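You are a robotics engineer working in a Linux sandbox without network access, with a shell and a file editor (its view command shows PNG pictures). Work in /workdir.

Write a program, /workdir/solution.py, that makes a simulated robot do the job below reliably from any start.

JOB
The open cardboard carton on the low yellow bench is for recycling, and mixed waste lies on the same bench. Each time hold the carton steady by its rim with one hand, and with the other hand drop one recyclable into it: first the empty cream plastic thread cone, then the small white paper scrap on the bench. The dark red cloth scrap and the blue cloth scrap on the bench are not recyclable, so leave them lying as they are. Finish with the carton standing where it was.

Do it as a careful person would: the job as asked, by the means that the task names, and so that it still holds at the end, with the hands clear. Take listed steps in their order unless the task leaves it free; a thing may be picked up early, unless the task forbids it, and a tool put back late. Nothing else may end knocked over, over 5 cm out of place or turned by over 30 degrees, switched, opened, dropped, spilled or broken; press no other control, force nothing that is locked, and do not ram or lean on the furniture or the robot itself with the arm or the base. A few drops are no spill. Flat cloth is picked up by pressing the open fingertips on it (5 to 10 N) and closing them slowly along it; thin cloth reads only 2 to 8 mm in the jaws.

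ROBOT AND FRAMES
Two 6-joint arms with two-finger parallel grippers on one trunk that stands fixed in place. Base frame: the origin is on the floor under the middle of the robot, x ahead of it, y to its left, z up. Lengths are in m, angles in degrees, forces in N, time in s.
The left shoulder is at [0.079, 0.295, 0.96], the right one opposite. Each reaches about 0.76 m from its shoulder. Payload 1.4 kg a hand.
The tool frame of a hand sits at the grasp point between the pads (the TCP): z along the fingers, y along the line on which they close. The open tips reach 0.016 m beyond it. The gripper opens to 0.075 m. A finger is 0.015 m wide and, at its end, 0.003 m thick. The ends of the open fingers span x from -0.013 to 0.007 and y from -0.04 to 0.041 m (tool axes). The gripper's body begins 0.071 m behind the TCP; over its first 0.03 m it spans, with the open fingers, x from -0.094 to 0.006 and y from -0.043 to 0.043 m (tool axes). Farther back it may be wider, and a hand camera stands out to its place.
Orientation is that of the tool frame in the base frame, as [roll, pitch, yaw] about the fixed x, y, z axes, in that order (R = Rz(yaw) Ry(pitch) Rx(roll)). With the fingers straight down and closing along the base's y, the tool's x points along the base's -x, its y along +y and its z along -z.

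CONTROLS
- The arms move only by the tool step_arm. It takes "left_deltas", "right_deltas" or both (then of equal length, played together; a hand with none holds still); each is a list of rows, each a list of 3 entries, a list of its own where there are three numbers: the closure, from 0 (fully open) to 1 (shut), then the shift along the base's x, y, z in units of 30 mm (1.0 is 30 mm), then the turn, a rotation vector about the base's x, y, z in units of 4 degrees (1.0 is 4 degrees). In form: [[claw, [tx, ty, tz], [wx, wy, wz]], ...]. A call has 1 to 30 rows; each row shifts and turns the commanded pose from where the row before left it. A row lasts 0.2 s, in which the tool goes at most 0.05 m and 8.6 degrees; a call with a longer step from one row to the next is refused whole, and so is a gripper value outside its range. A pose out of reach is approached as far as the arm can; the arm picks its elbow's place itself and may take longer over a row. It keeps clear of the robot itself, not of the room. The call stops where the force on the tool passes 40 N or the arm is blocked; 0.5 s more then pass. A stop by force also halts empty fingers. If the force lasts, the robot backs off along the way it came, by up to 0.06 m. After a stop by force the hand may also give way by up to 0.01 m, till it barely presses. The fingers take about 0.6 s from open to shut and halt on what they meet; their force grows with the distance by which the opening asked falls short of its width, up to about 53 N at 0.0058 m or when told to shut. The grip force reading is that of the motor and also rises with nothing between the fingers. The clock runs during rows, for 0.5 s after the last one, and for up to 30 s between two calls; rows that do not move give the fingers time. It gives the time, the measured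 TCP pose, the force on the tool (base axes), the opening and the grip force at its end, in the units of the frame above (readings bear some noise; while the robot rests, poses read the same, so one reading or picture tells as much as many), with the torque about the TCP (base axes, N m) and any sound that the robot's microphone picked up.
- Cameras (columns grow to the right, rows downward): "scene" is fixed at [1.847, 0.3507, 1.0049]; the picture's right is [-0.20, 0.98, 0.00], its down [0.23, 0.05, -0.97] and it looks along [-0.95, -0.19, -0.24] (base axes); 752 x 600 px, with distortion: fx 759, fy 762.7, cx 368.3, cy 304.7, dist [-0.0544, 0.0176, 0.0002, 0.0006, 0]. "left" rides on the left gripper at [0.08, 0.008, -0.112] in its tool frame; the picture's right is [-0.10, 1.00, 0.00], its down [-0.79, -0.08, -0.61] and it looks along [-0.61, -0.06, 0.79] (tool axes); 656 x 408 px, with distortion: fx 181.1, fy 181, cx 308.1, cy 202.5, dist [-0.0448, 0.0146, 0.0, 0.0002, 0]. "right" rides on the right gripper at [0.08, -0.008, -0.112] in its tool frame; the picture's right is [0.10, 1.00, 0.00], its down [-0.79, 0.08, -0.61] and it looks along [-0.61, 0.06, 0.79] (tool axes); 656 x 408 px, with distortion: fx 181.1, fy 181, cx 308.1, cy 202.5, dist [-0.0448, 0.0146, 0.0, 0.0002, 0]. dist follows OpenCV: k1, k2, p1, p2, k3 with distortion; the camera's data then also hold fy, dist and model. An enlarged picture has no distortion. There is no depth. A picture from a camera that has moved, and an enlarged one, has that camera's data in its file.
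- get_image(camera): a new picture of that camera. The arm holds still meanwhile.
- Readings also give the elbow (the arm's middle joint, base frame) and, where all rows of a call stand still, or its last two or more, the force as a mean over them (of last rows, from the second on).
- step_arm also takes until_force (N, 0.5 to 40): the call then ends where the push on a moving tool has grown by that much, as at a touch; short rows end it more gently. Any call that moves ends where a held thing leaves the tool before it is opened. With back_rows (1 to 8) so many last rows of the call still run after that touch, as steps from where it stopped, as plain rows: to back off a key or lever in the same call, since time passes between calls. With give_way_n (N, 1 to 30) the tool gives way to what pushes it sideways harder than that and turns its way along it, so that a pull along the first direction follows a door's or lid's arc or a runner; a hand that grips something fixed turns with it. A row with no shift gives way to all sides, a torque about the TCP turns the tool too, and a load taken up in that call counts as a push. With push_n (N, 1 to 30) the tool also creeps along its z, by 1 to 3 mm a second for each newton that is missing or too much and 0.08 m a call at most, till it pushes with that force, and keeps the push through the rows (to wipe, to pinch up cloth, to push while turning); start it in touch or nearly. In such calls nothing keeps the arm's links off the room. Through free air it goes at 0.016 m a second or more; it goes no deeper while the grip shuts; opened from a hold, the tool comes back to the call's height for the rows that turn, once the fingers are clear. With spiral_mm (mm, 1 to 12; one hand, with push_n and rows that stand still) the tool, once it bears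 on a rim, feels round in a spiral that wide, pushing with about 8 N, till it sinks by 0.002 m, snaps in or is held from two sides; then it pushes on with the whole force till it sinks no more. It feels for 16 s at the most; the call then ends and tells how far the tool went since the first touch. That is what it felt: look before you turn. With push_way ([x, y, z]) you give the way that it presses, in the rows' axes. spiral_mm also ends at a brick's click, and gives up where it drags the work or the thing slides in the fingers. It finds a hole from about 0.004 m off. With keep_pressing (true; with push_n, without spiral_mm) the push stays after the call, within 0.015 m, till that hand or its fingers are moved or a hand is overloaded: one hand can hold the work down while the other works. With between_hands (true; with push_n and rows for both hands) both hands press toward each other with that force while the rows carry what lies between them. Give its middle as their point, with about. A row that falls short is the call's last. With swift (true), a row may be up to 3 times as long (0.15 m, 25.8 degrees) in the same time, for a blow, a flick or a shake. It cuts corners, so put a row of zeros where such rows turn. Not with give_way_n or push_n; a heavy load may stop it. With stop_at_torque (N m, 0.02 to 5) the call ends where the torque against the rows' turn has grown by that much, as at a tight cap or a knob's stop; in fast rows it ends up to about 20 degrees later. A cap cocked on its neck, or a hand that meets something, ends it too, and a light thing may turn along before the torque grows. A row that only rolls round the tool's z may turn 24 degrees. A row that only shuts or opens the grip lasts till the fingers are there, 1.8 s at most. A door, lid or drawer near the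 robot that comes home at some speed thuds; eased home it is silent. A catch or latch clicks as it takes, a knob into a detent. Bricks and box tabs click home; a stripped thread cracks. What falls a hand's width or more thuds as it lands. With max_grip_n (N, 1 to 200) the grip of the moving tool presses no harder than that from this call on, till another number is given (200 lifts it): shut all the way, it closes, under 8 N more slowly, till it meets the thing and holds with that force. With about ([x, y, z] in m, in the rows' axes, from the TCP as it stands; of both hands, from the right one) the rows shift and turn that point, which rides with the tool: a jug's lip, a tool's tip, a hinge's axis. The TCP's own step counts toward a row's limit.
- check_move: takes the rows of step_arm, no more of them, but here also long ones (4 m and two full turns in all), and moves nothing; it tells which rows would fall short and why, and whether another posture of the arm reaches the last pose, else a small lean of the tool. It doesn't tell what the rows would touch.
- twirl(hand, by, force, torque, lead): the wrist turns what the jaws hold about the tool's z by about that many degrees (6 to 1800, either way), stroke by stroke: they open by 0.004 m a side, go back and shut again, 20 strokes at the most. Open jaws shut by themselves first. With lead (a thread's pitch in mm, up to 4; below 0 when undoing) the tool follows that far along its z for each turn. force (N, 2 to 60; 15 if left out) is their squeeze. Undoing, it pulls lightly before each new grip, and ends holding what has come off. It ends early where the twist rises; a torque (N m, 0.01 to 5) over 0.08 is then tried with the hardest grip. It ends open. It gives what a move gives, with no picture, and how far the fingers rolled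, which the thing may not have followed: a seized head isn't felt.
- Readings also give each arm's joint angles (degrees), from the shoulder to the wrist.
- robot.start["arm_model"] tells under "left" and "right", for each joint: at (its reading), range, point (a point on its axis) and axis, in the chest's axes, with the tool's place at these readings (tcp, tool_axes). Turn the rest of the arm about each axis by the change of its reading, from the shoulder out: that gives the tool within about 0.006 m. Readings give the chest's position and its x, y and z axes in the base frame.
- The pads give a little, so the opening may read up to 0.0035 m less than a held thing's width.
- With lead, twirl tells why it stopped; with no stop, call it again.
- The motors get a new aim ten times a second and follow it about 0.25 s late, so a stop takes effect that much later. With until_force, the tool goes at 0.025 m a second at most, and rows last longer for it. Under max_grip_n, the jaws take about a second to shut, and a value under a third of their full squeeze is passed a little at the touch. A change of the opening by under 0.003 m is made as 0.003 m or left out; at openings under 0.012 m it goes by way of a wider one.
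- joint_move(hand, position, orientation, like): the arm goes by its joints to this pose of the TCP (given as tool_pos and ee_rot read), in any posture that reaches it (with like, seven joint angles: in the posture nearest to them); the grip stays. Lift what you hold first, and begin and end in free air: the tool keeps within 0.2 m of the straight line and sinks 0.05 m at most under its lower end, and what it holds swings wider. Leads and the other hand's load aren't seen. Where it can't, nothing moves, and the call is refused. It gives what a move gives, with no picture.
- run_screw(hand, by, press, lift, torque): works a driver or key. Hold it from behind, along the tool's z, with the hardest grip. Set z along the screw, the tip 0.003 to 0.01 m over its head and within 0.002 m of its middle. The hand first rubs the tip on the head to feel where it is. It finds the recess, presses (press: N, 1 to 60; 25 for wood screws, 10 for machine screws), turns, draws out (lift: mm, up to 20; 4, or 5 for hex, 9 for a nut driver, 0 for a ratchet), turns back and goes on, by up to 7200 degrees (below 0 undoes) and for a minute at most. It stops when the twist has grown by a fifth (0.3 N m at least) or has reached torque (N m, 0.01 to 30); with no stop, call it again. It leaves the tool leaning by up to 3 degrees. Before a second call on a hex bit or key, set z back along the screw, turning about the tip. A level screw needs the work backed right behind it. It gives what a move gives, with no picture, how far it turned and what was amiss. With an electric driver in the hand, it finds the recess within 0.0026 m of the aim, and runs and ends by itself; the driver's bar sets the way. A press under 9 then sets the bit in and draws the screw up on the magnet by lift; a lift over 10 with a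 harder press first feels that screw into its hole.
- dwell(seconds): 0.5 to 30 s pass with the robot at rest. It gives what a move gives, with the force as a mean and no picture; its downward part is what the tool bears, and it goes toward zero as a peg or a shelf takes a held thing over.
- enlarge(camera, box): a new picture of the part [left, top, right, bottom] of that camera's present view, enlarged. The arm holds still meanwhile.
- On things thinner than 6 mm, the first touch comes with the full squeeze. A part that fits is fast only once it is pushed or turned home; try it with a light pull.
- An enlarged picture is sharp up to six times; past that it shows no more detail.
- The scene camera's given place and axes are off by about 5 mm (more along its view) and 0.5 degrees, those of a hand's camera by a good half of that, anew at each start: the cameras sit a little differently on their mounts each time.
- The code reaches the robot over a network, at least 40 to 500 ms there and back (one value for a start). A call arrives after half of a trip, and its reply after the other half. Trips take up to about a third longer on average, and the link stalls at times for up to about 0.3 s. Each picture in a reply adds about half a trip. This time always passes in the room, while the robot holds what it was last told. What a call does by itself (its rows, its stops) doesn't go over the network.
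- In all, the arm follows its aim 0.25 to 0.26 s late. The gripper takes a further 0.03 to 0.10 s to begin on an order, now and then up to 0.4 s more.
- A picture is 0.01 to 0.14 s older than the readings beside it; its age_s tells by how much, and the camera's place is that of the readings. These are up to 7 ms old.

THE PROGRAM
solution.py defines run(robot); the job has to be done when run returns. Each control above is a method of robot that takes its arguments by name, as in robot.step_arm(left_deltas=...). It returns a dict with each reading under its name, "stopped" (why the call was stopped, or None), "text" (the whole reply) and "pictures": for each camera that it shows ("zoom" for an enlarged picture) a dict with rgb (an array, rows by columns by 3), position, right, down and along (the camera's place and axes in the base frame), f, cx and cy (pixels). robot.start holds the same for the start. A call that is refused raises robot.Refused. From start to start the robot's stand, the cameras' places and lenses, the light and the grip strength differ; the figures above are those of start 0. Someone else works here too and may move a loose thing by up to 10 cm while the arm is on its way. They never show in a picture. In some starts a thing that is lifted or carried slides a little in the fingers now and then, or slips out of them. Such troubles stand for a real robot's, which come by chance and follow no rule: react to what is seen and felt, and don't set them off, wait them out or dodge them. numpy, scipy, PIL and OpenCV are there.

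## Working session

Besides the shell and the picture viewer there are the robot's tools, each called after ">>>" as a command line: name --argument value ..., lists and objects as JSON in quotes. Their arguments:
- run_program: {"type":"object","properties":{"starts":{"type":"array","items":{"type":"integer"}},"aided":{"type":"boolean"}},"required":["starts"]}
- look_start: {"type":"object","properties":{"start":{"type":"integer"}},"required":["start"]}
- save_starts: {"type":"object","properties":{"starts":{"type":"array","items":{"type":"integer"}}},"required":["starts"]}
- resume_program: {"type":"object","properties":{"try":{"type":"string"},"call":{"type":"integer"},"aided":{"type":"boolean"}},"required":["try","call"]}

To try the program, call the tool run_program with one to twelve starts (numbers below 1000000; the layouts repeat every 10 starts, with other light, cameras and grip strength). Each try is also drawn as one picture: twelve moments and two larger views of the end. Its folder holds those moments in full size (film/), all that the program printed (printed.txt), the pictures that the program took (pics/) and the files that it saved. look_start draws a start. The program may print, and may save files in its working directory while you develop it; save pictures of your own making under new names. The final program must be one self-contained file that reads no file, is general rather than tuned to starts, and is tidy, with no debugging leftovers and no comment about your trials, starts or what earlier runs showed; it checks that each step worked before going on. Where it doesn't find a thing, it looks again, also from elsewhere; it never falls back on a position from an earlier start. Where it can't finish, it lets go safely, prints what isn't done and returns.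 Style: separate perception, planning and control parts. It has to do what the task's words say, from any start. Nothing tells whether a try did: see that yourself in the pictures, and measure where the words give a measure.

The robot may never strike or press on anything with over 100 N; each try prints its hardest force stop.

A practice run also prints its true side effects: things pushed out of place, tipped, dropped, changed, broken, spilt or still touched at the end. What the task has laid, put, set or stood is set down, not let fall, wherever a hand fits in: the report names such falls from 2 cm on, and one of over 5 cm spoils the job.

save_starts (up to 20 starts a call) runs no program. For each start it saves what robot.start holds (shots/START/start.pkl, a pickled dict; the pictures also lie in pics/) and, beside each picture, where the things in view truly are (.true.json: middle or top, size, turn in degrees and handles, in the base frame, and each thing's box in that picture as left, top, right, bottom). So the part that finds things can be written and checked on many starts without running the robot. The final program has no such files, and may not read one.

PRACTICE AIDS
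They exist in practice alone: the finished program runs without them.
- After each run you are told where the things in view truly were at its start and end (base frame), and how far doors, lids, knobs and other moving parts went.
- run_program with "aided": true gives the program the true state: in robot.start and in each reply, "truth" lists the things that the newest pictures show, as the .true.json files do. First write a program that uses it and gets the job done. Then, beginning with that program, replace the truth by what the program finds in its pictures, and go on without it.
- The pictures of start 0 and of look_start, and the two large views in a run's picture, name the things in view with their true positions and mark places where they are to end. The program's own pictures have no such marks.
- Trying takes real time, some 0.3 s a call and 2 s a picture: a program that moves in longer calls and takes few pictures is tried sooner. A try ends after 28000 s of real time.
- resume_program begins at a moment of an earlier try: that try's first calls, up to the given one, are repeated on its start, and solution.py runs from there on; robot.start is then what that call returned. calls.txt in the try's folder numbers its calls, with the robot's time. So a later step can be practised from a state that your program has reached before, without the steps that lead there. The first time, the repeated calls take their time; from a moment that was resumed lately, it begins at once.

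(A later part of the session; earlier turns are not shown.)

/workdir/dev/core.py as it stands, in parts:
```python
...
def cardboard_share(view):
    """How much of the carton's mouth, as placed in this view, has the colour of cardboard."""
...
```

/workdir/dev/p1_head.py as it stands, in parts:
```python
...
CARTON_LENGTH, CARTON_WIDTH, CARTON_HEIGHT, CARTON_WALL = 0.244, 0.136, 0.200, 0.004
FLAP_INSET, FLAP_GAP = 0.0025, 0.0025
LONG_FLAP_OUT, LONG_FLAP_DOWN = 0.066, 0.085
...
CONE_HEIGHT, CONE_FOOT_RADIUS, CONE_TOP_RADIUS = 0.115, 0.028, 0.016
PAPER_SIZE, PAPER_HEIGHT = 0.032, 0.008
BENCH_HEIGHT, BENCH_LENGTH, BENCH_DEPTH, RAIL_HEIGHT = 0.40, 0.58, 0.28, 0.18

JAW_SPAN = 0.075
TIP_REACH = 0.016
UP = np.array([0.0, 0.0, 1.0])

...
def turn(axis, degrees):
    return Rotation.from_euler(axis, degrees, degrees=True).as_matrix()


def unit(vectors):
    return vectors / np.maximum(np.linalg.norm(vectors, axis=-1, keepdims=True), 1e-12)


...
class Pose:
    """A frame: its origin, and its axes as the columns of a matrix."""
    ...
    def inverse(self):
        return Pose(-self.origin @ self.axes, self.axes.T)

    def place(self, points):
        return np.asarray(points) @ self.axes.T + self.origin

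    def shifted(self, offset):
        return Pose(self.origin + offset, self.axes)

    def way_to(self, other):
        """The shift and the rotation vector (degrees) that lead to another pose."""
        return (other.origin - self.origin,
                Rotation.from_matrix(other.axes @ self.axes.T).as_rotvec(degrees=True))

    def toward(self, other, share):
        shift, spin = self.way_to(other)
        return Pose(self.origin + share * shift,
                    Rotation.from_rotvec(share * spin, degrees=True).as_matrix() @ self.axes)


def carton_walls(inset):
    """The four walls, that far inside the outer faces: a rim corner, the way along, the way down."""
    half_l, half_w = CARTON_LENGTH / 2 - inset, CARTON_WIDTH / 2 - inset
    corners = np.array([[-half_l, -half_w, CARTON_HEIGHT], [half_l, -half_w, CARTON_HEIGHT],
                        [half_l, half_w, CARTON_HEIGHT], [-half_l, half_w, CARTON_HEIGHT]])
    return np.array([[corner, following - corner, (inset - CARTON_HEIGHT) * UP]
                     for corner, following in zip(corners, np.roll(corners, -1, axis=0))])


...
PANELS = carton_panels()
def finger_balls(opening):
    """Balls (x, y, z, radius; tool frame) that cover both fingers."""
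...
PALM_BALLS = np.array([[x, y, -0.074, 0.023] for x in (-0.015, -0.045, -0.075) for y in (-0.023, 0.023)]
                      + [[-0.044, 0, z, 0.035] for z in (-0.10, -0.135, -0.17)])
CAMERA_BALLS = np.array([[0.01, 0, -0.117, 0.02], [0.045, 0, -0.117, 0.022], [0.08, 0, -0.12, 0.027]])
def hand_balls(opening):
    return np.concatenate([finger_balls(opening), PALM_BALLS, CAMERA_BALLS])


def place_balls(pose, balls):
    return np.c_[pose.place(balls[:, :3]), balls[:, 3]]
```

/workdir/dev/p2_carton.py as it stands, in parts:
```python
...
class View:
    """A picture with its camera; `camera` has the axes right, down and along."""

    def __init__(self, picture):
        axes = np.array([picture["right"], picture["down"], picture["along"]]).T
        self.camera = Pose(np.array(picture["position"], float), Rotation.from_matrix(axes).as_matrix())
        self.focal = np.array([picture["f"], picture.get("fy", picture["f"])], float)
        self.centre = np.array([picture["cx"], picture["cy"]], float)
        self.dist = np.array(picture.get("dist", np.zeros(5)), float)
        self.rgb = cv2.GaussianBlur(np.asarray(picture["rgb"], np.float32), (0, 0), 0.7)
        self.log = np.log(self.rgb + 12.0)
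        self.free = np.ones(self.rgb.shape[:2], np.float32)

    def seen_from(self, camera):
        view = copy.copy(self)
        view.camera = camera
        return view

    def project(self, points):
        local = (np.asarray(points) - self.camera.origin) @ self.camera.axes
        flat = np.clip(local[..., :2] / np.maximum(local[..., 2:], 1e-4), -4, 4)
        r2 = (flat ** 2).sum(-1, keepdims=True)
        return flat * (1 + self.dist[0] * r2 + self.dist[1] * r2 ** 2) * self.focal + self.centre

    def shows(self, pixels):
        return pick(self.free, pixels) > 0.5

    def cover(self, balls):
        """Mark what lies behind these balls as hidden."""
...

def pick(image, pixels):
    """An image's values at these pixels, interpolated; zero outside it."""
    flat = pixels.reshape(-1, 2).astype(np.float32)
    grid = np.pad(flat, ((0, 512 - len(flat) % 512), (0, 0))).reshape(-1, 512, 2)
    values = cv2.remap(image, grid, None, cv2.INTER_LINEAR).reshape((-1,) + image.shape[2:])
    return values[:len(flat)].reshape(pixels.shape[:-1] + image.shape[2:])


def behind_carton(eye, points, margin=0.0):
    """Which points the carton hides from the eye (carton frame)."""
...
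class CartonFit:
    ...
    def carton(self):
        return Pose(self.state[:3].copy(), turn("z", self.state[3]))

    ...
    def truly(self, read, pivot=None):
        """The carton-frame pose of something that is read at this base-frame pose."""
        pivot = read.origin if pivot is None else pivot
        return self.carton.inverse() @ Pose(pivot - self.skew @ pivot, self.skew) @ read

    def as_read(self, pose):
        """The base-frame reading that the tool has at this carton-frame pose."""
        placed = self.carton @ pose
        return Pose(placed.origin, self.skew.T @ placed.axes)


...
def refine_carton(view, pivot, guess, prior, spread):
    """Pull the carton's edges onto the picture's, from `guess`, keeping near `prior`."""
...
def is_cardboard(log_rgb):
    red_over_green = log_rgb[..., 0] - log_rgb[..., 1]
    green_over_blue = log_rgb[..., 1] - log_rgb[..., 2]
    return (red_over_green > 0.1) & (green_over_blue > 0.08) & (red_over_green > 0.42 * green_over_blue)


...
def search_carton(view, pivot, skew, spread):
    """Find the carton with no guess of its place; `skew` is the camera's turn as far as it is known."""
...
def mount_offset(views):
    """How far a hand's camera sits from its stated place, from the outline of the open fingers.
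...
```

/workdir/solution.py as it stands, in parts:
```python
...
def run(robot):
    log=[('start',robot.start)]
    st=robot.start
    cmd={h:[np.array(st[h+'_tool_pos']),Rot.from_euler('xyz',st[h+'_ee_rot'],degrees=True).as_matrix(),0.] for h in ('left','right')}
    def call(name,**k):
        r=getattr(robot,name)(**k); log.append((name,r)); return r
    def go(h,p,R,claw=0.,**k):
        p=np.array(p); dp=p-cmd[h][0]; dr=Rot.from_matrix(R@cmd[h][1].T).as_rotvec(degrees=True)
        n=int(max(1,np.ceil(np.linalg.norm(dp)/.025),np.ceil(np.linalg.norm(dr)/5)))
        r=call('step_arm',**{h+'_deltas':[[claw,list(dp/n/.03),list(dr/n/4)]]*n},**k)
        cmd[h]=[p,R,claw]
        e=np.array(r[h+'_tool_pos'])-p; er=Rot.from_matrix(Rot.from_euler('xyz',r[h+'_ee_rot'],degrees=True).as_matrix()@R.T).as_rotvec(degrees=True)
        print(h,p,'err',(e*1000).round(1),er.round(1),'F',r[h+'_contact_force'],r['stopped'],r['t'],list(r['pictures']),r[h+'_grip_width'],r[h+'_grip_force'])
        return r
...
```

```bash
cd /workdir; python3 - <<'E'
s=open('/workdir/dev/p2_carton.py').read()
s=s.replace('''    def __init__(self, picture):
        axes''','''    def __init__(self, picture, gains):
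        axes''')
s=s.replace('''np.float32), (0, 0), 0.7)
''','''np.float32), (0, 0), 0.7) * gains
''')
s=s.replace('''def pick(image''','''def white_balance(picture):
    """Gains that make the commonest colour of a wide view, that of floor and walls, grey."""
    log_rgb = np.log(cv2.blur(np.asarray(picture["rgb"], np.float32), (5, 5)) + 2).reshape(-1, 3)
    tint = log_rgb - log_rgb.mean(1, keepdims=True)
    cast = np.median(tint, axis=0)
    cast = np.median(tint[np.abs(tint - cast).max(1) < 0.08], axis=0)
    return np.exp(-cast)


def pick(image''')
s=s.replace("(red_over_green > 0.1) & (green_over_blue > 0.08) & (red_over_green > 0.42 * green_over_blue)","(red_over_green > 0.07) & (green_over_blue > 0.06) & (red_over_green > 0.33 * green_over_blue)")
open('/workdir/dev/p2_carton.py','w').write(s)
E
cat > dev/p3_things.py <<'E'


class TopView:
    """A view redrawn from straight above, on a level rectangle about the origin of `area`."""

    def __init__(self, view, area, size, height, cell=0.0015):
        xs, ys = (np.arange(-side / 2, side / 2, cell) for side in size)
        self.points = area.place(np.stack(np.broadcast_arrays(xs[:, None], ys, 0.0), axis=-1))
        self.points[..., 2] = height
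        pixels = view.project(self.points)
        self.cell = cell
        self.log = np.log(pick(view.rgb, pixels) + 3)
        self.seen = view.shows(pixels) & ~behind_carton(view.camera.origin, self.points, 0.003)

    def blobs(self, mask, smallest, largest):
        """The connected parts of a mask whose areas (square metres) lie in a range."""
        mask = cv2.morphologyEx((mask & self.seen).astype(np.uint8), cv2.MORPH_OPEN, np.ones((3, 3)))
        count, labels, stats, _ = cv2.connectedComponentsWithStats(mask)
        return [labels == i for i in range(1, count)
                if smallest < stats[i, cv2.CC_STAT_AREA] * self.cell ** 2 < largest]

    def around(self, blob):
        distance = self.cell * cv2.distanceTransform((~blob).astype(np.uint8), cv2.DIST_L2, 3)
        return self.seen & (distance > 0.004) & (distance < 0.012)


def yellowness(log_rgb):
    return (log_rgb[..., 0] + log_rgb[..., 1]) / 2 - log_rgb[..., 2]


def find_bench(views):
    """The pose of the bench's top: the rectangle of its size that holds the most yellow."""
    cell, span = 0.004, 1.2
    votes = 0
    for view in views:
        top = TopView(view, CARTON_FRAME, (span, span), 0.0, cell)
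        votes = votes + top.seen * np.where(yellowness(top.log) > 0.25, 1.0, -0.5)
    middle = len(votes) / 2
    fits = []
    for heading in np.arange(-90.0, 90.0):
        warp = cv2.getRotationMatrix2D((middle, middle), -heading, 1)
        share = cv2.blur(cv2.warpAffine(votes, warp, votes.shape),
                         (round(BENCH_LENGTH / cell), round(BENCH_DEPTH / cell)), borderType=cv2.BORDER_CONSTANT)
        centre = (np.array(np.unravel_index(share.argmax(), share.shape)) - middle) * cell
        fits.append((share.max(), heading, centre))
    share, heading, centre = max(fits, key=lambda fit: fit[0])
    if share < 0.3:
        return None
    return Pose(turn("z", heading) @ np.r_[centre, 0], turn("z", heading))


@dataclass
class Thing:
    """A loose thing. A cone's pose is at its foot, z along its axis; a scrap's is under its middle."""
    name: str
    pose: Pose

    @property
    def upright(self):
        return self.pose.axes[2, 2] > 0.9

    @property
    def balls(self):
        if self.name == CONE:
            heights = np.linspace(0.018, CONE_HEIGHT - 0.01, 6)
            return place_balls(self.pose, np.array([[0, 0, z, cone_radius(z) + 0.002] for z in heights]))
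        corners = itertools.product((-0.01, 0.01), repeat=2)
        return place_balls(self.pose, np.array([[x, y, 0.002, 0.01] for x, y in corners]))


def cone_radius(height):
    return CONE_FOOT_RADIUS + (CONE_TOP_RADIUS - CONE_FOOT_RADIUS) * height / CONE_HEIGHT


def find_standing_cone(view, area, size):
    """A standing cone shows a pale ring round a dark hole at the height of its top."""
    top = TopView(view, area, size, CONE_HEIGHT)
    blue = np.ascontiguousarray(top.log[..., 2])
    angles = np.radians(np.arange(0, 360, 20))

    def circle(radius):
        shifts = np.c_[np.cos(angles), np.sin(angles)] * radius / top.cell
        return np.array([cv2.warpAffine(blue, np.c_[np.eye(2), shift], blue.shape[::-1],
                                        borderMode=cv2.BORDER_REPLICATE) for shift in shifts])

    ring = np.maximum(circle(CONE_TOP_RADIUS - 0.0005), circle(CONE_TOP_RADIUS - 0.002))
    over_hole = np.percentile(ring - circle(CONE_TOP_RADIUS - 0.008), 15, axis=0)
    over_outside = np.percentile(ring - circle(CONE_TOP_RADIUS + 0.005), 25, axis=0)
    score = np.sqrt(np.maximum(over_hole, 0) * np.maximum(over_outside, 0)) * top.seen
    best = np.unravel_index(score.argmax(), score.shape)
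    if score[best] < 0.25:
        return None
    near = (score > 0.8 * score[best]) & (np.linalg.norm(top.points - top.points[best], axis=-1) < 0.01)
    return Thing(CONE, Pose(top.points[near].mean(0) * [1, 1, 0], np.eye(3)))


def find_lying_cone(view, area, size):
    """A fallen cone shows as a tapering outline that is paler than the ground on both sides."""
    middle_radius = cone_radius(CONE_HEIGHT / 2)
    top = TopView(view, area, size, middle_radius, cell=0.003)
    if top.seen.sum() < 200:
        return None
    ground = max(np.percentile(yellowness(top.log)[top.seen], 70), 0.2)
    log_rgb = np.log(cv2.GaussianBlur(view.rgb, (0, 0), 0.8) + 3)
    lit = log_rgb[..., 2] > np.median(top.log[top.seen][:, 2]) - 0.6
    pale = (np.clip(1 - yellowness(log_rgb) / ground, -0.2, 0.6) * lit).astype(np.float32)
    spots = top.points[top.seen & (cv2.blur(pick(pale, view.project(top.points)), (7, 7)) > 0.25)]
    if not len(spots):
        return None
    stations = np.linspace(-0.42, 0.42, 7) * CONE_HEIGHT
    radii = cone_radius(stations + CONE_HEIGHT / 2)[:, None]
    dip = np.degrees(np.arctan((CONE_FOOT_RADIUS - CONE_TOP_RADIUS) / CONE_HEIGHT))

    def step(inside, outside):
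        pixels = view.project([inside, outside])
        seen = view.shows(pixels).all(0) & ~behind_carton(view.camera.origin, np.array([inside, outside])).any(0)
        return np.where(seen, np.minimum(pick(pale, pixels[0]) - pick(pale, pixels[1]), 0.4), 0.08)

    best_score, best = 0.19, None
    for heading in range(0, 360, 6):
        axes = turn("z", heading) @ turn("y", 90 + dip)
        axis = axes[:, 2]
        line = spots[:, None] + stations[:, None] * axis
        across = unit(np.cross(axis, line - view.camera.origin))
        flanks = [step(line + side * across * (radii - 0.005), line + side * across * (radii + 0.004)).mean(1)
                  for side in (1, -1)]
        ends = [step(spots + end * axis * (CONE_HEIGHT / 2 - 0.012), spots + end * axis * (CONE_HEIGHT / 2 + 0.02))
                for end in (1, -1)]
        score = 0.3 * np.min(flanks, axis=0) + 0.5 * np.mean(flanks, axis=0) + 0.2 * np.mean(ends, axis=0)
        if score.max() > best_score:
            best_score = score.max()
            best = Thing(CONE, Pose(spots[score.argmax()] - axis * CONE_HEIGHT / 2, axes))
    return best


def find_paper(view, area, size):
    """The paper is a small colourless patch, no darker than the yellow or brown ground round it."""
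    top = TopView(view, area, size, PAPER_HEIGHT / 2)
    yellow = yellowness(top.log)
    found = []
    for blob in top.blobs(yellow < 0.16, 0.35 * PAPER_SIZE ** 2, 2.2 * PAPER_SIZE ** 2):
        around = top.around(blob)
        ground = around & (yellow > 0.16)
        if ground.sum() < max(0.6 * around.sum(), 40):
            continue
        lightness = (np.median(top.log[blob], axis=0) - np.median(top.log[ground], axis=0))[:2].mean()
        centre, sides, heading = cv2.minAreaRect(top.points[blob][:, :2].astype(np.float32))
        if lightness > -0.1 and max(sides) < 1.8 * PAPER_SIZE and np.median(yellow[blob]) < 0.1:
            found.append((lightness, Thing(PAPER, Pose(np.r_[centre, 0], turn("z", heading)))))
    return max(found, key=lambda pair: pair[0])[1] if found else None


def find_cloths(view, area, size):
    """The cloth scraps are small patches, darker than the ground round them and not yellow."""
    top = TopView(view, area, size, PAPER_HEIGHT / 2)
    cloths = []
    for blob in top.blobs(top.log[..., 1] - top.log[..., 2] < 0.15, 0.0004, 0.003):
        around = top.around(blob)
        compact = np.ptp(top.points[blob], axis=0).max() < 0.07
        if compact and around.any() and np.median(top.log[blob][:, 1]) < np.median(top.log[around][:, 1]) - 0.2:
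            cloths.append(Thing("cloth", Pose(top.points[blob].mean(0) * [1, 1, 0], np.eye(3))))
    return cloths


def find_thing(name, view, area, size):
    if name == PAPER:
        return find_paper(view, area, size)
    return find_standing_cone(view, area, size) or find_lying_cone(view, area, size)
E
cat > dev/p4_plan.py <<'E'


# ----------------------------------------------------------------------------- planning

class Setback(Exception):
    """A step that did not work; the message says why."""


class Arm:
    """Kinematics of one arm, in the base frame."""

    ELBOW, LEAST_BEND, LIMIT_MARGIN = 2, 22.0, 4.0

    def __init__(self, start, side):
        model = start["arm_model"][side]
        chest = Pose(np.array(start["chest position"]), np.array(start["chest axes"]).T)
        self.real = np.linalg.norm(model["axis"], axis=1) > 0.5
        self.rest = np.radians(model["at"])[self.real]
        limits = np.array(model["range"])[self.real] + [self.LIMIT_MARGIN, -self.LIMIT_MARGIN]
        self.limits = np.radians(limits).T
        self.points = chest.place(model["point"])[self.real]
        self.axes = unit(np.array(model["axis"]) @ chest.axes.T)[self.real]
        tool_axes = Rotation.from_matrix(np.array(model["tool_axes"]).T).as_matrix()
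        self.tool = chest @ Pose(np.array(model["tcp"]), tool_axes)

    def forward(self, joints):
        """The tool's pose, and each joint's point and axis."""
        link = Pose(np.zeros(3), np.eye(3))
        points, axes = [], []
        for point, axis, angle in zip(self.points, self.axes, joints - self.rest):
            points.append(link.place(point))
            axes.append(link.axes @ axis)
            spin = cv2.Rodrigues(axis * angle)[0]
            link = link @ Pose(point - spin @ point, spin)
        return link @ self.tool, np.array(points), np.array(axes)

    def solve(self, target, joints, least_bend=LEAST_BEND):
        """Joints near the given ones that reach a pose with the elbow still bent, or None."""
        for _ in range(30):
            tool, points, axes = self.forward(joints)
            error = np.r_[target.origin - tool.origin, 0.3 * cv2.Rodrigues(target.axes @ tool.axes.T)[0][:, 0]]
            if np.linalg.norm(error) < 5e-4:
                return joints if joints[self.ELBOW] > np.radians(least_bend) else None
            slopes = np.r_[np.cross(axes, tool.origin - points).T, 0.3 * axes.T]
            change = np.linalg.solve(slopes.T @ slopes + 1e-4 * np.eye(len(joints)), slopes.T @ error)
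            joints = np.clip(joints + change * 0.35 / max(0.35, np.abs(change).max()), *self.limits)
        return None

    def balls(self, joints):
        """Balls along the forearm and the wrist."""
        elbow, wrist, motor, neck = self.forward(joints)[1][self.ELBOW:]
        centres = np.r_[np.linspace(elbow, wrist, 6), [motor, neck]]
        return np.c_[centres, np.full(len(centres), 0.045)]


def tool_axes(heading, tilt, lean=0.0):
    """Fingers down, then tilted ahead, leant sideways and turned to a heading (degrees)."""
    return turn("z", heading) @ turn("x", lean) @ turn("y", -tilt) @ np.diag([-1.0, 1.0, -1.0])


def backed_off(pose, distance):
    return pose.shifted(-distance * pose.axes[:, 2])


def panel_distance(points, panels):
    offsets = points[..., None, :] - panels[:, 0]
    for sides in (panels[:, 1], panels[:, 2]):
        shares = np.clip((offsets * sides).sum(-1) / (sides ** 2).sum(-1), 0, 1)
        offsets = offsets - shares[..., None] * sides
    return np.linalg.norm(offsets, axis=-1).min(-1)


def bench_panels(bench):
    """The rails at the bench's ends, and beyond them the limits of the space known to be free."""
    panels = []
    for end in (1, -1):
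        for beyond, depth, height in ((0.0, BENCH_DEPTH + 0.02, RAIL_HEIGHT), (0.025, BENCH_DEPTH + 0.02, RAIL_HEIGHT),
                                      (0.05, 1.0, 2 * RAIL_HEIGHT)):
            corner = bench.place([-depth / 2, end * (BENCH_LENGTH / 2 + beyond), 0]) * [1, 1, 0]
            panels.append([corner, depth * bench.axes[:, 0], height * UP])
    return np.array(panels)


@dataclass
class Option:
    """A pose for a hand, its opening there, the pose it comes from, and how awkward it is."""
    pose: Pose
    opening: float
    entry: Pose
    cost: float


class Planner:
    """Chooses poses and routes for one hand, in the carton's frame."""

    LEAST_GAP = 0.003

    def __init__(self, arm, joints, fit, bench, obstacles):
        self.arm, self.joints, self.fit, self.obstacles = arm, joints, fit, obstacles
        self.bench = bench
        self.panels = PANELS if bench is None else np.concatenate([PANELS, bench_panels(bench)])
        self.from_base = fit.carton.inverse()
        self.shoulder = self.from_base.place(arm.points[0])

    def bearing(self, point):
        way = point - self.shoulder
        return np.degrees(np.arctan2(way[1], way[0]))

    def gaps(self, centres, radii):
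        """How far each of these balls is from the nearest obstacle."""
        to_balls = (cdist(centres.reshape(-1, 3), self.obstacles[:, :3]) - self.obstacles[:, 3]).min(1)
        return np.minimum(panel_distance(centres, self.panels), to_balls.reshape(centres.shape[:-1])) - radii

    def hand_gaps(self, poses, balls):
        centres = np.array([pose.place(balls[:, :3]) for pose in poses])
        camera_heights = np.array([pose.place(CAMERA_BALLS[-1, :3])[2] for pose in poses]) - CAMERA_BALLS[-1, 3]
        return np.minimum(self.gaps(centres, balls[:, 3]).min(1), camera_heights)

    def reaches(self, poses, least_bend=Arm.LEAST_BEND):
        """Whether the arm can pass through these poses with its links clear."""
        joints = self.joints
        for pose in poses:
            joints = self.arm.solve(self.fit.as_read(pose), joints, least_bend)
            if joints is None:
                return False
            links = place_balls(self.from_base, self.arm.balls(joints))
            if self.gaps(links[:, :3], links[:, 3]).min() < 0:
                return False
        return True

    @staticmethod
    def crowding(gaps):
        return 10 * np.exp(-np.maximum(gaps, -0.02) / 0.008)

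    def choose(self, options, balls_for, purpose):
        """The reachable option that best combines room to spare with little awkwardness."""
        rated = []
        for option in options:
            stages = [option.entry.shifted(share * (option.pose.origin - option.entry.origin)) for share in (0, 0.5, 1)]
            gap = self.hand_gaps(stages, balls_for(option.opening)).min()
            if gap > self.LEAST_GAP:
                rated.append((option.cost + self.crowding(gap), option))
        for _, option in sorted(rated, key=lambda pair: pair[0]):
            if self.reaches([option.pose, option.entry]):
                return option
        raise Setback(f"there is no clear pose within reach to {purpose}")

    def viewpoint(self, point):
        options = []
        for tilt, back, rise in itertools.product(range(0, 45, 5), (0, 0.03, 0.06), (0, 0.05)):
            ahead = self.from_base.axes[:, 0]
            pose = Pose(point - back * ahead + rise * UP, self.from_base.axes @ tool_axes(0, tilt))
            options.append(Option(pose, JAW_SPAN, pose, tilt / 15 + back / 0.04 + rise / 0.05))
        return self.choose(options, hand_balls, "look at the bench").pose

    def rim_hold(self):
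        """Astride the top of the long wall on this arm's side, toward the end that is nearer."""
        end, side = np.sign(self.shoulder[:2])
        depth = 0.018
        thickness = CARTON_WALL
        if side < 0:
            thickness += FLAP_GAP + depth * LONG_FLAP_OUT / LONG_FLAP_DOWN
        across = side * (CARTON_WIDTH / 2 - CARTON_WALL + thickness / 2)
        options = []
        for from_end, tilt in itertools.product((0.045, 0.055, 0.07, 0.09), range(0, 45, 5)):
            axes = tool_axes(0 if end < 0 else 180, tilt)
            tips = np.array([end * (CARTON_LENGTH / 2 - from_end), across, CARTON_HEIGHT - depth])
            pose = Pose(tips - axes @ FINGERTIPS, axes)
            options.append(Option(pose, 0.055, pose.shifted(0.05 * UP), abs(tilt - 25) / 20 + from_end / 0.02))
        return self.choose(options, hand_balls, "hold the rim")

    def grasp(self, thing):
        if thing.name == PAPER:
            options = self.paper_grasps(thing)
        elif thing.upright:
            options = self.standing_cone_grasps(thing)
        else:
            options = self.lying_cone_grasps(thing)
        return self.choose(options, hand_balls, f"take the {thing.name}")

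    def standing_cone_grasps(self, cone):
        bearing = self.bearing(cone.pose.origin)
        for swing, tilt, below_top, opening in itertools.product(
                range(-90, 91, 10), range(10, 60, 8), (0.035, 0.025, 0.015), (0.07, 0.06)):
            axes = tool_axes(bearing + swing, tilt)
            pose = Pose(cone.pose.origin + (CONE_HEIGHT - below_top) * UP + 0.002 * axes[:, 0], axes)
            cost = abs(swing) / 80 + abs(tilt - 36) / 30 + (0.035 - below_top) / 0.015 + (0.07 - opening) / 0.02
            yield Option(pose, opening, backed_off(pose, 0.035).shifted(0.04 * UP), cost)

    def lying_cone_grasps(self, cone):
        middle = cone.pose.place([0, 0, 0.5 * CONE_HEIGHT])
        along = np.degrees(np.arctan2(*cone.pose.axes[1::-1, 2]))
        for flip, askew, tilt, lean, opening in itertools.product(
                (0, 180), (0, -12, 12), range(-40, 50, 10), range(-30, 31, 10), (0.075, 0.065)):
            heading = along + flip + askew
            axes = tool_axes(heading, tilt, lean)
            pose = Pose(middle + 0.003 * axes[:, 0], axes)
            lowest = pose.place([FINGERTIPS + [0, side * opening / 2, 0] for side in (1, -1)])[:, 2].min()
            pose = pose.shifted(max(0, 0.007 - lowest) * UP)
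            swing = abs((heading - self.bearing(middle) + 180) % 360 - 180)
            cost = swing / 90 + abs(askew) / 12 + abs(tilt) / 50 + abs(lean) / 15 + (0.075 - opening) / 0.02
            if swing < 125:
                yield Option(pose, opening, backed_off(pose, 0.07), cost)

    def paper_grasps(self, paper):
        bearing = self.bearing(paper.pose.origin)
        square = np.degrees(np.arctan2(*paper.pose.axes[1::-1, 0]))
        for askew, tilt, lean, opening in itertools.product(
                range(0, 360, 10), range(-20, 55, 5), (0, -5, 5), (0.06, 0.05)):
            swing = abs((square + askew - bearing + 180) % 360 - 180)
            if swing < 110:
                axes = tool_axes(square + askew, tilt, lean)
                pose = Pose(paper.pose.origin - axes @ FINGERTIPS, axes)
                cost = (swing / 120 + abs((askew + 45) % 90 - 45) / 40 + abs(tilt - 15) / 30 + abs(lean) / 3
                        + (0.06 - opening) / 0.015)
                yield Option(pose, opening, backed_off(pose, 0.06), cost)

    def release(self, opening, load):
        """Over the carton's mouth, with the load (balls in the tool frame) as far in as it goes."""
        options = []
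        for x, y, swing, tilt, height in itertools.product(
                np.arange(-0.06, 0.07, 0.02), (-0.015, 0, 0.015), (-25, 0, 25), range(15, 65, 8),
                (-0.02, 0.0, 0.025, 0.05)):
            point = np.array([x, y, CARTON_HEIGHT + height])
            pose = Pose(point, tool_axes(self.bearing(point) + swing, tilt))
            carried = pose.place(load[:, :3])
            lowest = (carried[:, 2] - load[:, 3]).min()
            inside = np.all(np.abs(carried[:, :2]) + load[:, 3:] < np.array(CARTON_FLOOR) / 2 - 0.012)
            if inside and lowest < CARTON_HEIGHT - 0.005:
                entry = pose.shifted((CARTON_HEIGHT + 0.03 - lowest) * UP)
                options.append(Option(pose, opening, entry, height / 0.06 + abs(y) / 0.04 + abs(x) / 0.2 + abs(swing) / 100))
        balls = np.concatenate([hand_balls(min(opening + RELEASE_SLACK, JAW_SPAN)), load])
        return self.choose(options, lambda _: balls, "let go over the carton")

    def route(self, start, goal, balls):
        """Poses to pass on the way from start to goal, going over whatever lies between."""
        routes = [[goal]]
        inward = unit((self.shoulder - (start.origin + goal.origin) / 2) * [1, 1, 0])
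        asides = [np.zeros(3)] + [0.03 * turn("z", angle) @ inward for angle in (0, 90, -90)]
        higher = max(start.origin[2], goal.origin[2])
        for height in {max(higher, CARTON_HEIGHT + over) for over in (-1, 0.05, 0.1, 0.15, 0.2)}:
            for out, back in itertools.product(asides, repeat=2):
                up = start.shifted(out + (height - start.origin[2]) * UP)
                over = goal.shifted(back + (height - goal.origin[2]) * UP)
                routes += [[up, over, goal], [start.shifted(out), up, over, goal]]
        least = min(self.LEAST_GAP, self.hand_gaps([start], balls)[0] - 0.002)
        rated = []
        for stops in routes:
            poses = between([start] + stops, 0.015, 6.0)
            gaps = self.hand_gaps(poses, balls)
            if gaps.min() > least:
                rated.append(((0.1 + self.crowding(gaps)).sum(), stops, poses))
        for _, stops, poses in sorted(rated, key=lambda entry: entry[0]):
            if self.reaches(poses[::2], least_bend=10):
                return stops
        raise Setback("there is no clear way for the hand")


def between(stops, longest_shift, widest_turn):
    """Poses in even steps through the stops, leaving out the first."""
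    poses = []
    for start, end in zip(stops, stops[1:]):
        shift, spin = start.way_to(end)
        count = int(np.ceil(max(np.linalg.norm(shift) / longest_shift, np.linalg.norm(spin) / widest_turn) - 1e-6))
        shares = np.arange(1, count + 1)[:, None] / max(count, 1)
        poses += [Pose(start.origin + share * shift, cv2.Rodrigues(np.radians(share * spin))[0] @ start.axes)
                  for share in shares]
    return poses or [stops[-1]]
E
python3 - <<'E'
s=open('/workdir/dev/p1_head.py').read()
s=s.replace('''JAW_SPAN = 0.075
TIP_REACH = 0.016
''','''BENCH_TOP = (BENCH_DEPTH + 0.03, BENCH_LENGTH + 0.02)
CARTON_FLOOR = (CARTON_LENGTH - 2 * CARTON_WALL, CARTON_WIDTH - 2 * CARTON_WALL)

# The hands (m, N).
JAW_SPAN, RELEASE_SLACK = 0.075, 0.022
FINGERTIPS = np.array([0.003, 0.0, 0.016])

CONE, PAPER = "thread cone", "paper scrap"
GRIP_FORCE = {CONE: 12.0, PAPER: 6.0}
''')
i=s.index('    def toward(self');j=s.index('def carton_walls')
s=s[:i].rstrip()+'\n\n\nCARTON_FRAME = Pose(np.zeros(3), np.eye(3))\n\n\n'+s[j:]
s=s.replace('''    return Rotation.from_euler(axis, degrees, degrees=True).as_matrix()''','''    return cv2.Rodrigues(np.radians(degrees) * np.eye(3)["xyz".index(axis)])[0]''')
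open('/workdir/dev/p1_head.py','w').write(s)
E
cat > dev/p5_ctrl.py <<'E'


# ------------------------------------------------------------------------------ control

class Hand:
    """One arm with its gripper and camera. Poses given to it are true ones, in the carton's frame."""

    GOOD_FIT = 0.7
    FIRST_SPREAD = np.array([0.05, 0.05, 0.015, 10.0, 4.0, 4.0, 4.0])
    MOVED_SPREAD = np.array([0.05, 0.05, 0.005, 10.0, 1.5, 1.5, 1.0])
    TRACK_SPREAD = np.array([0.006, 0.006, 0.003, 0.2, 1.0, 1.0, 1.0])

    def __init__(self, robot, side, readings):
        self.robot, self.side, self.readings = robot, side, readings
        self.arm = Arm(robot.start, side)
        self.home = self.aim = self.read_pose
        self.closure = 0.0
        self.fit = None
        picture = robot.start["pictures"][side]
        self.gains = white_balance(picture)
        self.finger_views = []
        self.mount = np.zeros(3)

    def reading(self, name):
        return np.array(self.readings[f"{self.side}_{name}"])

    @property
    def read_pose(self):
        axes = Rotation.from_euler("xyz", self.reading("ee_rot"), degrees=True).as_matrix()
        return Pose(self.reading("tool_pos"), axes)

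    @property
    def pose(self):
        return self.fit.truly(self.read_pose)

    @property
    def opening(self):
        return float(self.reading("grip_width"))

    @property
    def joints(self):
        return np.radians(self.reading("joint angles"))[self.arm.real]

    @property
    def balls(self):
        """Hand and forearm as balls in the base frame."""
        pose = self.fit.carton @ self.pose if self.fit else self.read_pose
        return np.concatenate([place_balls(pose, hand_balls(self.opening)), self.arm.balls(self.joints)])

    def photograph(self):
        """A new view, its camera in the base frame and the hand's own outline marked as hidden."""
        view = View(self.robot.get_image(camera=self.side)["pictures"][self.side], self.gains)
        tool = self.read_pose
        if self.opening > JAW_SPAN - 0.001 and len(self.finger_views) < 3:
            self.finger_views.append(view.seen_from(tool.inverse() @ view.camera))
            self.mount = mount_offset(self.finger_views)
        view.camera = view.camera.shifted(tool.axes @ self.mount)
        view.cover(place_balls(tool, np.concatenate([finger_balls(self.opening), PALM_BALLS])))
        return view

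    def look(self):
        """Take a picture and find the carton in it. Gives the view in the carton's frame, or None."""
        view, pivot = self.photograph(), self.read_pose.origin
        if self.fit is None:
            fit = search_carton(view, pivot, np.zeros(3), self.FIRST_SPREAD)
        else:
            fit = refine_carton(view, pivot, self.fit.state, self.fit.state, self.TRACK_SPREAD)
            if fit.quality < self.GOOD_FIT:
                fit = search_carton(view, pivot, self.fit.state[4:], self.MOVED_SPREAD)
        if fit is None or fit.quality < self.GOOD_FIT:
            return None
        self.fit = fit
        return view.seen_from(fit.truly(view.camera, pivot))

    def play(self, rows, **options):
        """Run rows of step_arm; gives why they were stopped, or None."""
        for first in range(0, len(rows), 30):
            reply = self.robot.step_arm(**{f"{self.side}_deltas": rows[first:first + 30]}, **options)
            self.readings.update(reply)
            if reply["stopped"]:
                self.aim = self.read_pose
                return reply["stopped"]
        return None

    def still_rows(self, count):
        return [[self.closure, [0, 0, 0], [0, 0, 0]]] * count

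    def steer(self, aims, speed):
        """Lead the commanded pose through these base-frame poses."""
        rows = []
        for pose in between([self.aim] + aims, 0.2 * speed, 6.0):
            shift, spin = self.aim.way_to(pose)
            rows.append([self.closure, (shift / 0.03).tolist(), (spin / 4).tolist()])
            self.aim = pose
        stopped = self.play(rows)
        if stopped:
            raise Setback(f"the {self.side} arm was stopped: {stopped}")

    def move(self, stops, speed=0.12):
        self.steer([self.fit.as_read(stop) for stop in stops], speed)

    def settle(self, pose, tolerance=0.0025):
        """Go to a pose, then take up what the soft joints leave over."""
        self.move([pose], speed=0.06)
        for _ in range(4):
            error = self.fit.as_read(pose).origin - self.read_pose.origin
            if np.linalg.norm(error) < tolerance:
                return
            if np.linalg.norm(error) > 0.025:
                raise Setback(f"the {self.side} hand does not get to where it is sent")
            self.steer([self.aim.shifted(0.8 * error)], 0.03)

    def set_jaws(self, opening, **options):
        self.closure = float(np.clip(1 - opening / JAW_SPAN, 0, 1))
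        self.play(self.still_rows(2), **options)

    def grip(self, force):
        self.set_jaws(0.0, max_grip_n=force)
        self.wait(0.5)

    def touch_down(self, force):
        self.play(self.still_rows(6), push_n=force, push_way=[0, 0, -1])
        self.aim = self.read_pose

    def wait(self, seconds):
        self.readings.update(self.robot.dwell(seconds=seconds))


class Job:
    """The sequence of steps, each checked before the next."""

    ATTEMPTS = 6

    def __init__(self, robot):
        self.robot = robot
        readings = dict(robot.start)
        self.hands = [Hand(robot, side, readings) for side in ("left", "right")]
        self.bench = None
        self.holder = None
        self.bystanders = []

    def other(self, hand):
        return self.hands[1 - self.hands.index(hand)]

    def bench_for(self, hand):
        return hand.fit.carton.inverse() @ self.bench

    def planner(self, hand, things=()):
        other_arm = place_balls(hand.fit.carton.inverse(), self.other(hand).balls) + [0, 0, 0, 0.008]
        obstacles = np.concatenate([other_arm] + [thing.balls for thing in things])
        return Planner(hand.arm, hand.joints, hand.fit, self.bench and self.bench_for(hand), obstacles)

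    def travel(self, hand, goal, things=(), load=np.zeros((0, 4))):
        balls = np.concatenate([hand_balls(hand.opening), load])
        hand.move(self.planner(hand, things).route(hand.pose, goal, balls))

    def survey(self):
        picture = self.robot.start["pictures"]["scene"]
        scene = View(picture, white_balance(picture))
        overview = search_carton(scene, scene.camera.origin, np.zeros(3), np.array([0.05, 0.05, 0.015, 10, 0.5, 0.5, 0.5]))
        views = [hand.look() for hand in self.hands]
        for hand in self.hands:
            excess = hand.fit.state[3] - overview.state[3]
            hand.fit.state[[3, 6]] -= excess
        self.bench = self.hands[0].fit.carton @ find_bench(views)

    def hold_rim(self, hand):
        hold = self.planner(hand).rim_hold()
        self.travel(hand, hold.entry)
        hand.look()
        hand.set_jaws(hold.opening)
        hand.settle(hold.pose)
        hand.look()
        hand.settle(hold.pose, 0.0015)
        hand.grip(6)
        hand.look()
        return hold

    def recycle(self, name, picker):
        holder = self.other(picker)
        side = 1 if picker.side == "left" else -1
        self.travel(picker, self.planner(picker).viewpoint(np.array([-0.05, 0.16 * side, 0.32])))
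        view = picker.look()
        thing = find_thing(name, view, self.bench_for(picker), BENCH_TOP)
        cloths = find_cloths(view, self.bench_for(picker), BENCH_TOP)
        hold = self.hold_rim(holder)
        grasp = self.planner(picker, cloths).grasp(thing)
        picker.set_jaws(grasp.opening)
        self.travel(picker, grasp.entry, [thing])
        near = find_thing(name, picker.look(), self.bench_for(picker), BENCH_TOP)
        pose = grasp.pose.shifted(near.pose.origin - thing.pose.origin)
        picker.settle(pose.shifted(0.008 * UP * (name == PAPER)))
        find_thing(name, picker.look(), self.bench_for(picker), BENCH_TOP)
        if name == PAPER:
            picker.touch_down(3)
            find_thing(name, picker.look(), self.bench_for(picker), BENCH_TOP)
        picker.grip(GRIP_FORCE[name])
        picker.look()
        load = place_balls(picker.pose.inverse(), near.balls)
        picker.move([picker.pose.shifted(0.025 * UP)], 0.05)
        picker.look()
        release = self.planner(picker).release(picker.opening, load)
        self.travel(picker, release.entry, load=load)
        picker.look()
        picker.settle(release.pose, 0.005)
        self.robot.get_image(camera="scene")
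        picker.set_jaws(picker.opening + RELEASE_SLACK)
        picker.wait(1.0)
        picker.move([release.entry])
        find_thing(name, picker.look(), CARTON_FRAME, CARTON_FLOOR)
        self.travel(picker, self.planner(picker).viewpoint(np.array([-0.08, 0.17 * side, 0.36])))
        picker.set_jaws(JAW_SPAN)
        holder.set_jaws(hold.opening)
        holder.move([hold.entry])
        holder.set_jaws(JAW_SPAN)
        self.travel(holder, self.planner(holder).viewpoint(np.array([0.0, -0.02 * side, 0.27])))
        find_thing(name, holder.look(), CARTON_FRAME, CARTON_FLOOR)


def run(robot):
    job = Job(robot)
    job.survey()
    job.recycle(CONE, job.hands[1])
    job.recycle(PAPER, job.hands[0])
E
cat > dev/tail.py <<'E'


# ---- development logging
import pickle as _pk, time as _tm, traceback as _tb
np.set_printoptions(precision=3, suppress=True, linewidth=200)
_plain_run = run
_LOG = []; _TXT = []; _VIEWS = []
def _say(*a): _TXT.append(' '.join(str(x) for x in a))
def _pz(p):
    e = Rotation.from_matrix(p.axes @ np.diag([-1., 1, -1])).as_euler('ZXY', degrees=True)
    return f'{(p.origin*1000).round().astype(int)} h{e[0]:.0f} t{-e[2]:.0f} l{e[1]:.1f}'
class _Proxy:
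    def __init__(s, r): s.r = r; s.start = r.start; s.Refused = r.Refused; s.n = 0
    def __getattr__(s, name):
        def f(**k):
            r = getattr(s.r, name)(**k); s.n += 1; _LOG.append((name, k, r))
            if name == 'step_arm':
                h = 'left' if 'left_deltas' in k else 'right'; rows = k[h + '_deltas']
                extra = {a: b for a, b in r.items() if a not in s.start and 'allow' not in a and a != 'truth'}
                _say(f'  #{s.n} t{r["t"]} {h[0]} n{len(rows)} c{rows[-1][0]:.2f} d{(np.sum([x[1] for x in rows],0)*30).round().astype(int)} {({a:b for a,b in k.items() if "deltas" not in a}) or ""} p{r[h+"_tool_pos"]} F{r[h+"_contact_force"]} w{r[h+"_grip_width"]} g{r[h+"_grip_force"]}', r['stopped'] or '', extra or '')
            elif name == 'dwell':
                _say(f'  #{s.n} t{r["t"]} dwell', [(r[h+"_grip_width"], r[h+"_grip_force"]) for h in ('left', 'right')], {a: b for a, b in r.items() if a not in s.start and 'allow' not in a and a != 'truth' and 'mean' not in a} or '')
            elif name in ('get_image', 'enlarge') and 'truth' in r:
                _say(f'  #{s.n} truth', [(o['name'].split()[-1][:4] if 'scrap' not in o['name'] else 'pap', o['centre'], o.get('yaw'), o.get('tilt')) for o in r['truth'] if 'thread' in o['name'] or 'paper' in o['name']])
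            return r
        return f
def _wrap(owner, name, show):
    g = globals(); f = getattr(owner, name) if owner else g[name]
    def w(*a, **k):
        t = _tm.process_time()
        try: r = f(*a, **k)
        except Setback as e: _say(name, 'SETBACK', e); raise
        _say(name, show(a, r), f'({_tm.process_time()-t:.1f}s)'); return r
    setattr(owner, name, w) if owner else g.__setitem__(name, w)
def _ft(a, r):
    _VIEWS.append((len(_LOG), a[0], a[1].rgb.astype(np.float16), {k: (v.__dict__ if k == 'camera' else v.astype(np.uint8) if k == 'free' else v) for k, v in a[1].__dict__.items() if k not in ('rgb', 'log')}, a[2].__dict__, a[3]))
    return f'#{len(_LOG)} {a[0]} {"inside" if a[3]==CARTON_FLOOR else "bench"} ' + (f'{(r.pose.origin*1000).round(1)} z{r.pose.axes[:,2].round(2)}' if r else 'None')
_wrap(Hand, 'look', lambda a, r: f'#{len(_LOG)} {a[0].side} ' + (f'{a[0].fit.state[:3].round(4).tolist()} {a[0].fit.state[3:].round(1)} q{a[0].fit.quality:.2f} at {_pz(a[0].pose)}' if r else 'LOST'))
_wrap(None, 'find_thing', _ft)
_wrap(None, 'search_carton', lambda a, r: r and f'{r.state} q{r.quality:.2f}')
_wrap(None, 'find_bench', lambda a, r: r and f'{r.origin} {r.axes[:2,0]}')
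_wrap(None, 'find_cloths', lambda a, r: [c.pose.origin[:2] for c in r])
_wrap(Planner, 'choose', lambda a, r: f'{a[3]}: {_pz(r.pose)} open {r.opening} gap {a[0].hand_gaps([r.pose], a[2](r.opening))}')
_wrap(Planner, 'route', lambda a, r: f'{[(p.origin*1000).round().astype(int).tolist() for p in r]} gap {a[0].hand_gaps(between([a[1]]+r,.015,6), a[3]).min():.3f}')
def run(robot):
    try: _plain_run(_Proxy(robot))
    except Exception: print(_tb.format_exc()[-700:])
    open('trace.txt', 'w').write('\n'.join(_TXT) + '\n')
    _pk.dump([('start', {}, robot.start)] + _LOG, open('log.pkl', 'wb')); _pk.dump(_VIEWS, open('views.pkl', 'wb'))
E
cat > dev/build.sh <<'E'
#!/bin/bash
cd /workdir; cat dev/p[1-9]_*.py > dev/core.py
if [ "$1" = final ]; then cp dev/core.py solution.py; else cat dev/core.py dev/tail.py $1 > solution.py; fi
python3 -c "import solution"
E
chmod +x dev/build.sh; dev/build.sh
cat > dev/t3.py <<'E'
import sys; sys.path.insert(0,'dev')
import core as C, numpy as np, time
from lib import load
np.set_printoptions(precision=3,suppress=True,linewidth=190)
class Fake:
    def __init__(s,d): s.start=d
    def get_image(s,camera): return s.start
for s in map(int,sys.argv[1:]):
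    j=C.Job(Fake(load(s)));j.survey();L,R=j.hands
    vl,vr=L.look(),R.look()
    f=lambda n,v,h:(lambda t:t and ((t.pose.origin[:2]*1000).round().astype(int).tolist(),int(t.upright)))(C.find_thing(n,v,j.bench_for(h),C.BENCH_TOP))
    print(s,j.bench.origin,np.degrees(j.bench.axes[1,0]).round(1),'cone',f(C.CONE,vr,R),f(C.CONE,vl,L),'paper',f(C.PAPER,vl,L),f(C.PAPER,vr,R),len(C.find_cloths(vl,j.bench_for(L),C.BENCH_TOP)))
E
python3 dev/t3.py $(seq 0 19)
```

```text
0 [0.444 0.027 0.399] -0.2 cone ([-85, -187], 1) ([-84, -185], 1) paper ([-58, 160], 1) None 1
1 [0.54  0.037 0.4  ] -0.7 cone ([-84, -187], 1) ([-89, -187], 0) paper ([-56, 161], 1) ([132, -152], 1) 0
2 [0.49  0.037 0.4  ] -0.2 cone ([-85, -187], 1) ([-85, -185], 1) paper ([-58, 162], 1) ([132, -151], 1) 1
3 [0.442 0.03  0.404] -0.0 cone ([-84, -186], 1) ([-85, -185], 1) paper ([-59, 161], 1) None 2
4 [0.534 0.034 0.405] 0.7 cone ([-84, -186], 1) ([-84, -186], 1) paper ([-56, 161], 1) None 0
5 [0.485 0.033 0.398] -0.4 cone ([-84, -187], 1) ([-86, -186], 1) paper ([-61, 162], 1) None 1
6 [0.435 0.036 0.401] 0.1 cone ([-84, -186], 1) ([-84, -185], 1) paper ([-59, 161], 1) ([-69, 278], 1) 2
7 [0.548 0.043 0.402] 0.9 cone ([-82, -187], 1) ([-84, -186], 1) paper ([-57, 161], 1) ([138, -152], 1) 0
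8 [0.484 0.027 0.4  ] 0.0 cone ([-85, -187], 1) ([-84, -186], 1) paper ([-57, 162], 1) ([-60, 165], 1) 1
9 [0.533 0.033 0.402] 0.7 cone ([-84, -187], 1) ([-85, -187], 1) paper ([-57, 162], 1) None 0
10 [0.451 0.036 0.401] -0.3 cone ([-84, -187], 1) ([-82, -185], 1) paper ([-58, 161], 1) ([-71, 280], 1) 2Traceback (most recent call last):
  File "/workdir/dev/t3.py", line 9, in <module>
    j=C.Job(Fake(load(s)));j.survey();L,R=j.hands
                           ~~~~~~~~^^
  File "/workdir/dev/core.py", line 974, in survey
    excess = hand.fit.state[3] - overview.state[3]
             ^^^^^^^^^^^^^^
AttributeError: 'NoneType' object has no attribute 'state'
```

```bash
cd /workdir; python3 - <<'E'
import sys; sys.path.insert(0,'dev')
import core as C, numpy as np
from lib import load,truth
np.set_printoptions(precision=2,suppress=True,linewidth=190)
p=load(11)['pictures']['scene'];g=C.white_balance(p);v=C.View(p,g)
st=np.array([.545,.065,.4,6,0,0,0]);f=C.refine_carton(v,v.camera.origin,st,st,np.array([.05,.05,.015,10,.5,.5,.5]))
l=v.seen_from(f.truly(v.camera));print(g,f,C.cardboard_share(l),C.pick(l.rgb,l.project(np.array([[0,0,.2]]))))
o=C.refine_carton
def r(*a):
    f=o(*a);print(a[2][:4],round(f.quality,2),end='; ');return f
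C.refine_carton=r;C.search_carton(v,v.camera.origin,np.zeros(3),np.array([.05,.05,.015,10,.5,.5,.5]))
E
```

```text
[1.01 0.99 0.99] CartonFit(state=array([ 0.55,  0.07,  0.4 ,  6.03,  0.31, -0.48,  0.01]), quality=np.float64(0.9786223277909739)) 1.0 [[96.1  74.48 48.92]]
[0.53 0.06 0.4  6.  ] 0.98; [0.53 0.05 0.4  6.  ] 0.98; [0.52 0.06 0.4  6.  ] 0.97; [   0.17   -0.01    0.4  -150.  ] 0.52; [   0.53    0.06    0.4  -174.  ] 0.81; [ 0.32  0.24  0.4  18.  ] 0.58; [ 0.53  0.05  0.4  12.  ] 0.98; [   0.15   -0.02    0.4  -150.  ] 0.46; [   0.2    0.     0.4 -150. ] 0.55; [ 0.53  0.06  0.4  12.  ] 0.97; [   0.17    0.      0.4  -156.  ] 0.46; [  0.26   0.2    0.4  -60.  ] 0.57; 
```

>>> run_program --starts '[4]' --aided true

```text
start 4: the program ran to its end; ended at 61 s after 43 calls; force stops 0; side effects: none; picture: runs/004_start4/film.png
truly, at the start (base frame, m): open thread carton middle [0.522, 0.028, 0.501], turned -84.0 degrees; empty thread cone middle [0.48, -0.13, 0.457], turned -90.0 degrees; paper scrap middle [0.47, 0.22, 0.404], turned -90.0 degrees; cloth scrap middle [0.59, 0.25, 0.403], turned -90.0 degrees; cloth scrap middle [0.629, 0.18, 0.403], turned -90.0 degrees; coverstitch machine power switch middle [0.45, 0.39, 0.639], turned to 0.0 degrees (shut 0.0, open 90.0); coverstitch machine looper cover middle [0.29, 0.478, 0.772], turned to 0.0 degrees (shut 0.0, open 85.0); coverstitch machine stitch dial middle [0.42, 0.5, 0.88], turned to 70.0 degrees (shut 0.0, open 140.0); coverstitch machine third tension knob middle [0.36, 0.509, 0.999], turned to 90.0 degrees (shut 0.0, open 180.0); coverstitch machine second tension knob middle [0.31, 0.509, 1.002], turned to 90.0 degrees (shut 0.0, open 180.0); coverstitch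 machine first tension knob middle [0.26, 0.509, 1.005], turned to 90.0 degrees (shut 0.0, open 180.0); coverstitch machine hand wheel middle [0.497, 0.57, 0.93], turned to -0.0 degrees (shut 0.0, open 360.0); coverstitch machine needle bar middle [0.17, 0.55, 0.886], slid to 0.0 (shut 0.0, open 0.024); coverstitch machine presser foot middle [0.17, 0.565, 0.863], slid to 0.012 (shut 0.0, open 0.012)
truly, at the end (base frame, m): open thread carton middle [0.521, 0.03, 0.501], turned -85.0 degrees; empty thread cone middle [0.63, 0.104, 0.461], turned -72.0 degrees; paper scrap middle [0.47, 0.22, 0.404], turned -90.0 degrees; cloth scrap middle [0.59, 0.25, 0.403], turned -90.0 degrees; cloth scrap middle [0.629, 0.18, 0.403], turned -90.0 degrees; coverstitch machine power switch middle [0.45, 0.39, 0.639], turned to 0.0 degrees (shut 0.0, open 90.0); bundle bench middle [0.545, 0.035, 0.29], turned -90.0 degrees
truly, parts that move: coverstitch machine power switch turns from 0 (shut) to 90 (open) degrees: 0 at the start, 0 to 0 on the way, 0 at the end; coverstitch machine looper cover turns from 0 (shut) to 85 (open) degrees: 0 at the start, 0 to 0 on the way, 0 at the end; coverstitch machine stitch dial turns from 0 (shut) to 140 (open) degrees: 70 at the start, 70 to 70 on the way, 70 at the end; coverstitch machine third tension knob turns from 0 (shut) to 180 (open) degrees: 90 at the start, 90 to 90 on the way, 90 at the end; coverstitch machine second tension knob turns from 0 (shut) to 180 (open) degrees: 90 at the start, 90 to 90 on the way, 90 at the end; coverstitch machine first tension knob turns from 0 (shut) to 180 (open) degrees: 90 at the start, 90 to 90 on the way, 90 at the end; coverstitch machine hand wheel turns from 0 (shut) to 360 (open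) degrees: -0 at the start, -0 to -0 on the way, -0 at the end; coverstitch machine needle bar slides from 0 (shut) to 24 (open) mm: 0 at the start, 0 to 0 on the way, 0 at the end
lution.py", line 1028, in recycle
    find_thing(name, holder.look(), CARTON_FRAME, CARTON_FLOOR)
    ~~~~~~~~~~^^^^^^^^^^^^^^^^^^^^^^^^^^^^^^^^^^^^^^^^^^^^^^^^^
  File "solution.py", line 1066, in w
    try: r = f(*a, **k)
             ~^^^^^^^^^
  File "solution.py", line 543, in find_thing
    return find_standing_cone(view, area, size) or find_lying_cone(view, area, size)
           ~~~~~~~~~~~~~~~~~~^^^^^^^^^^^^^^^^^^
  File "solution.py", line 452, in find_standing_cone
    top = TopView(view, area, size, CONE_HEIGHT)
  File "solution.py", line 385, in __init__
    pixels = view.project(self.points)
             ^^^^^^^^^^^^
AttributeError: 'NoneType' object has no attribute 'project'
```

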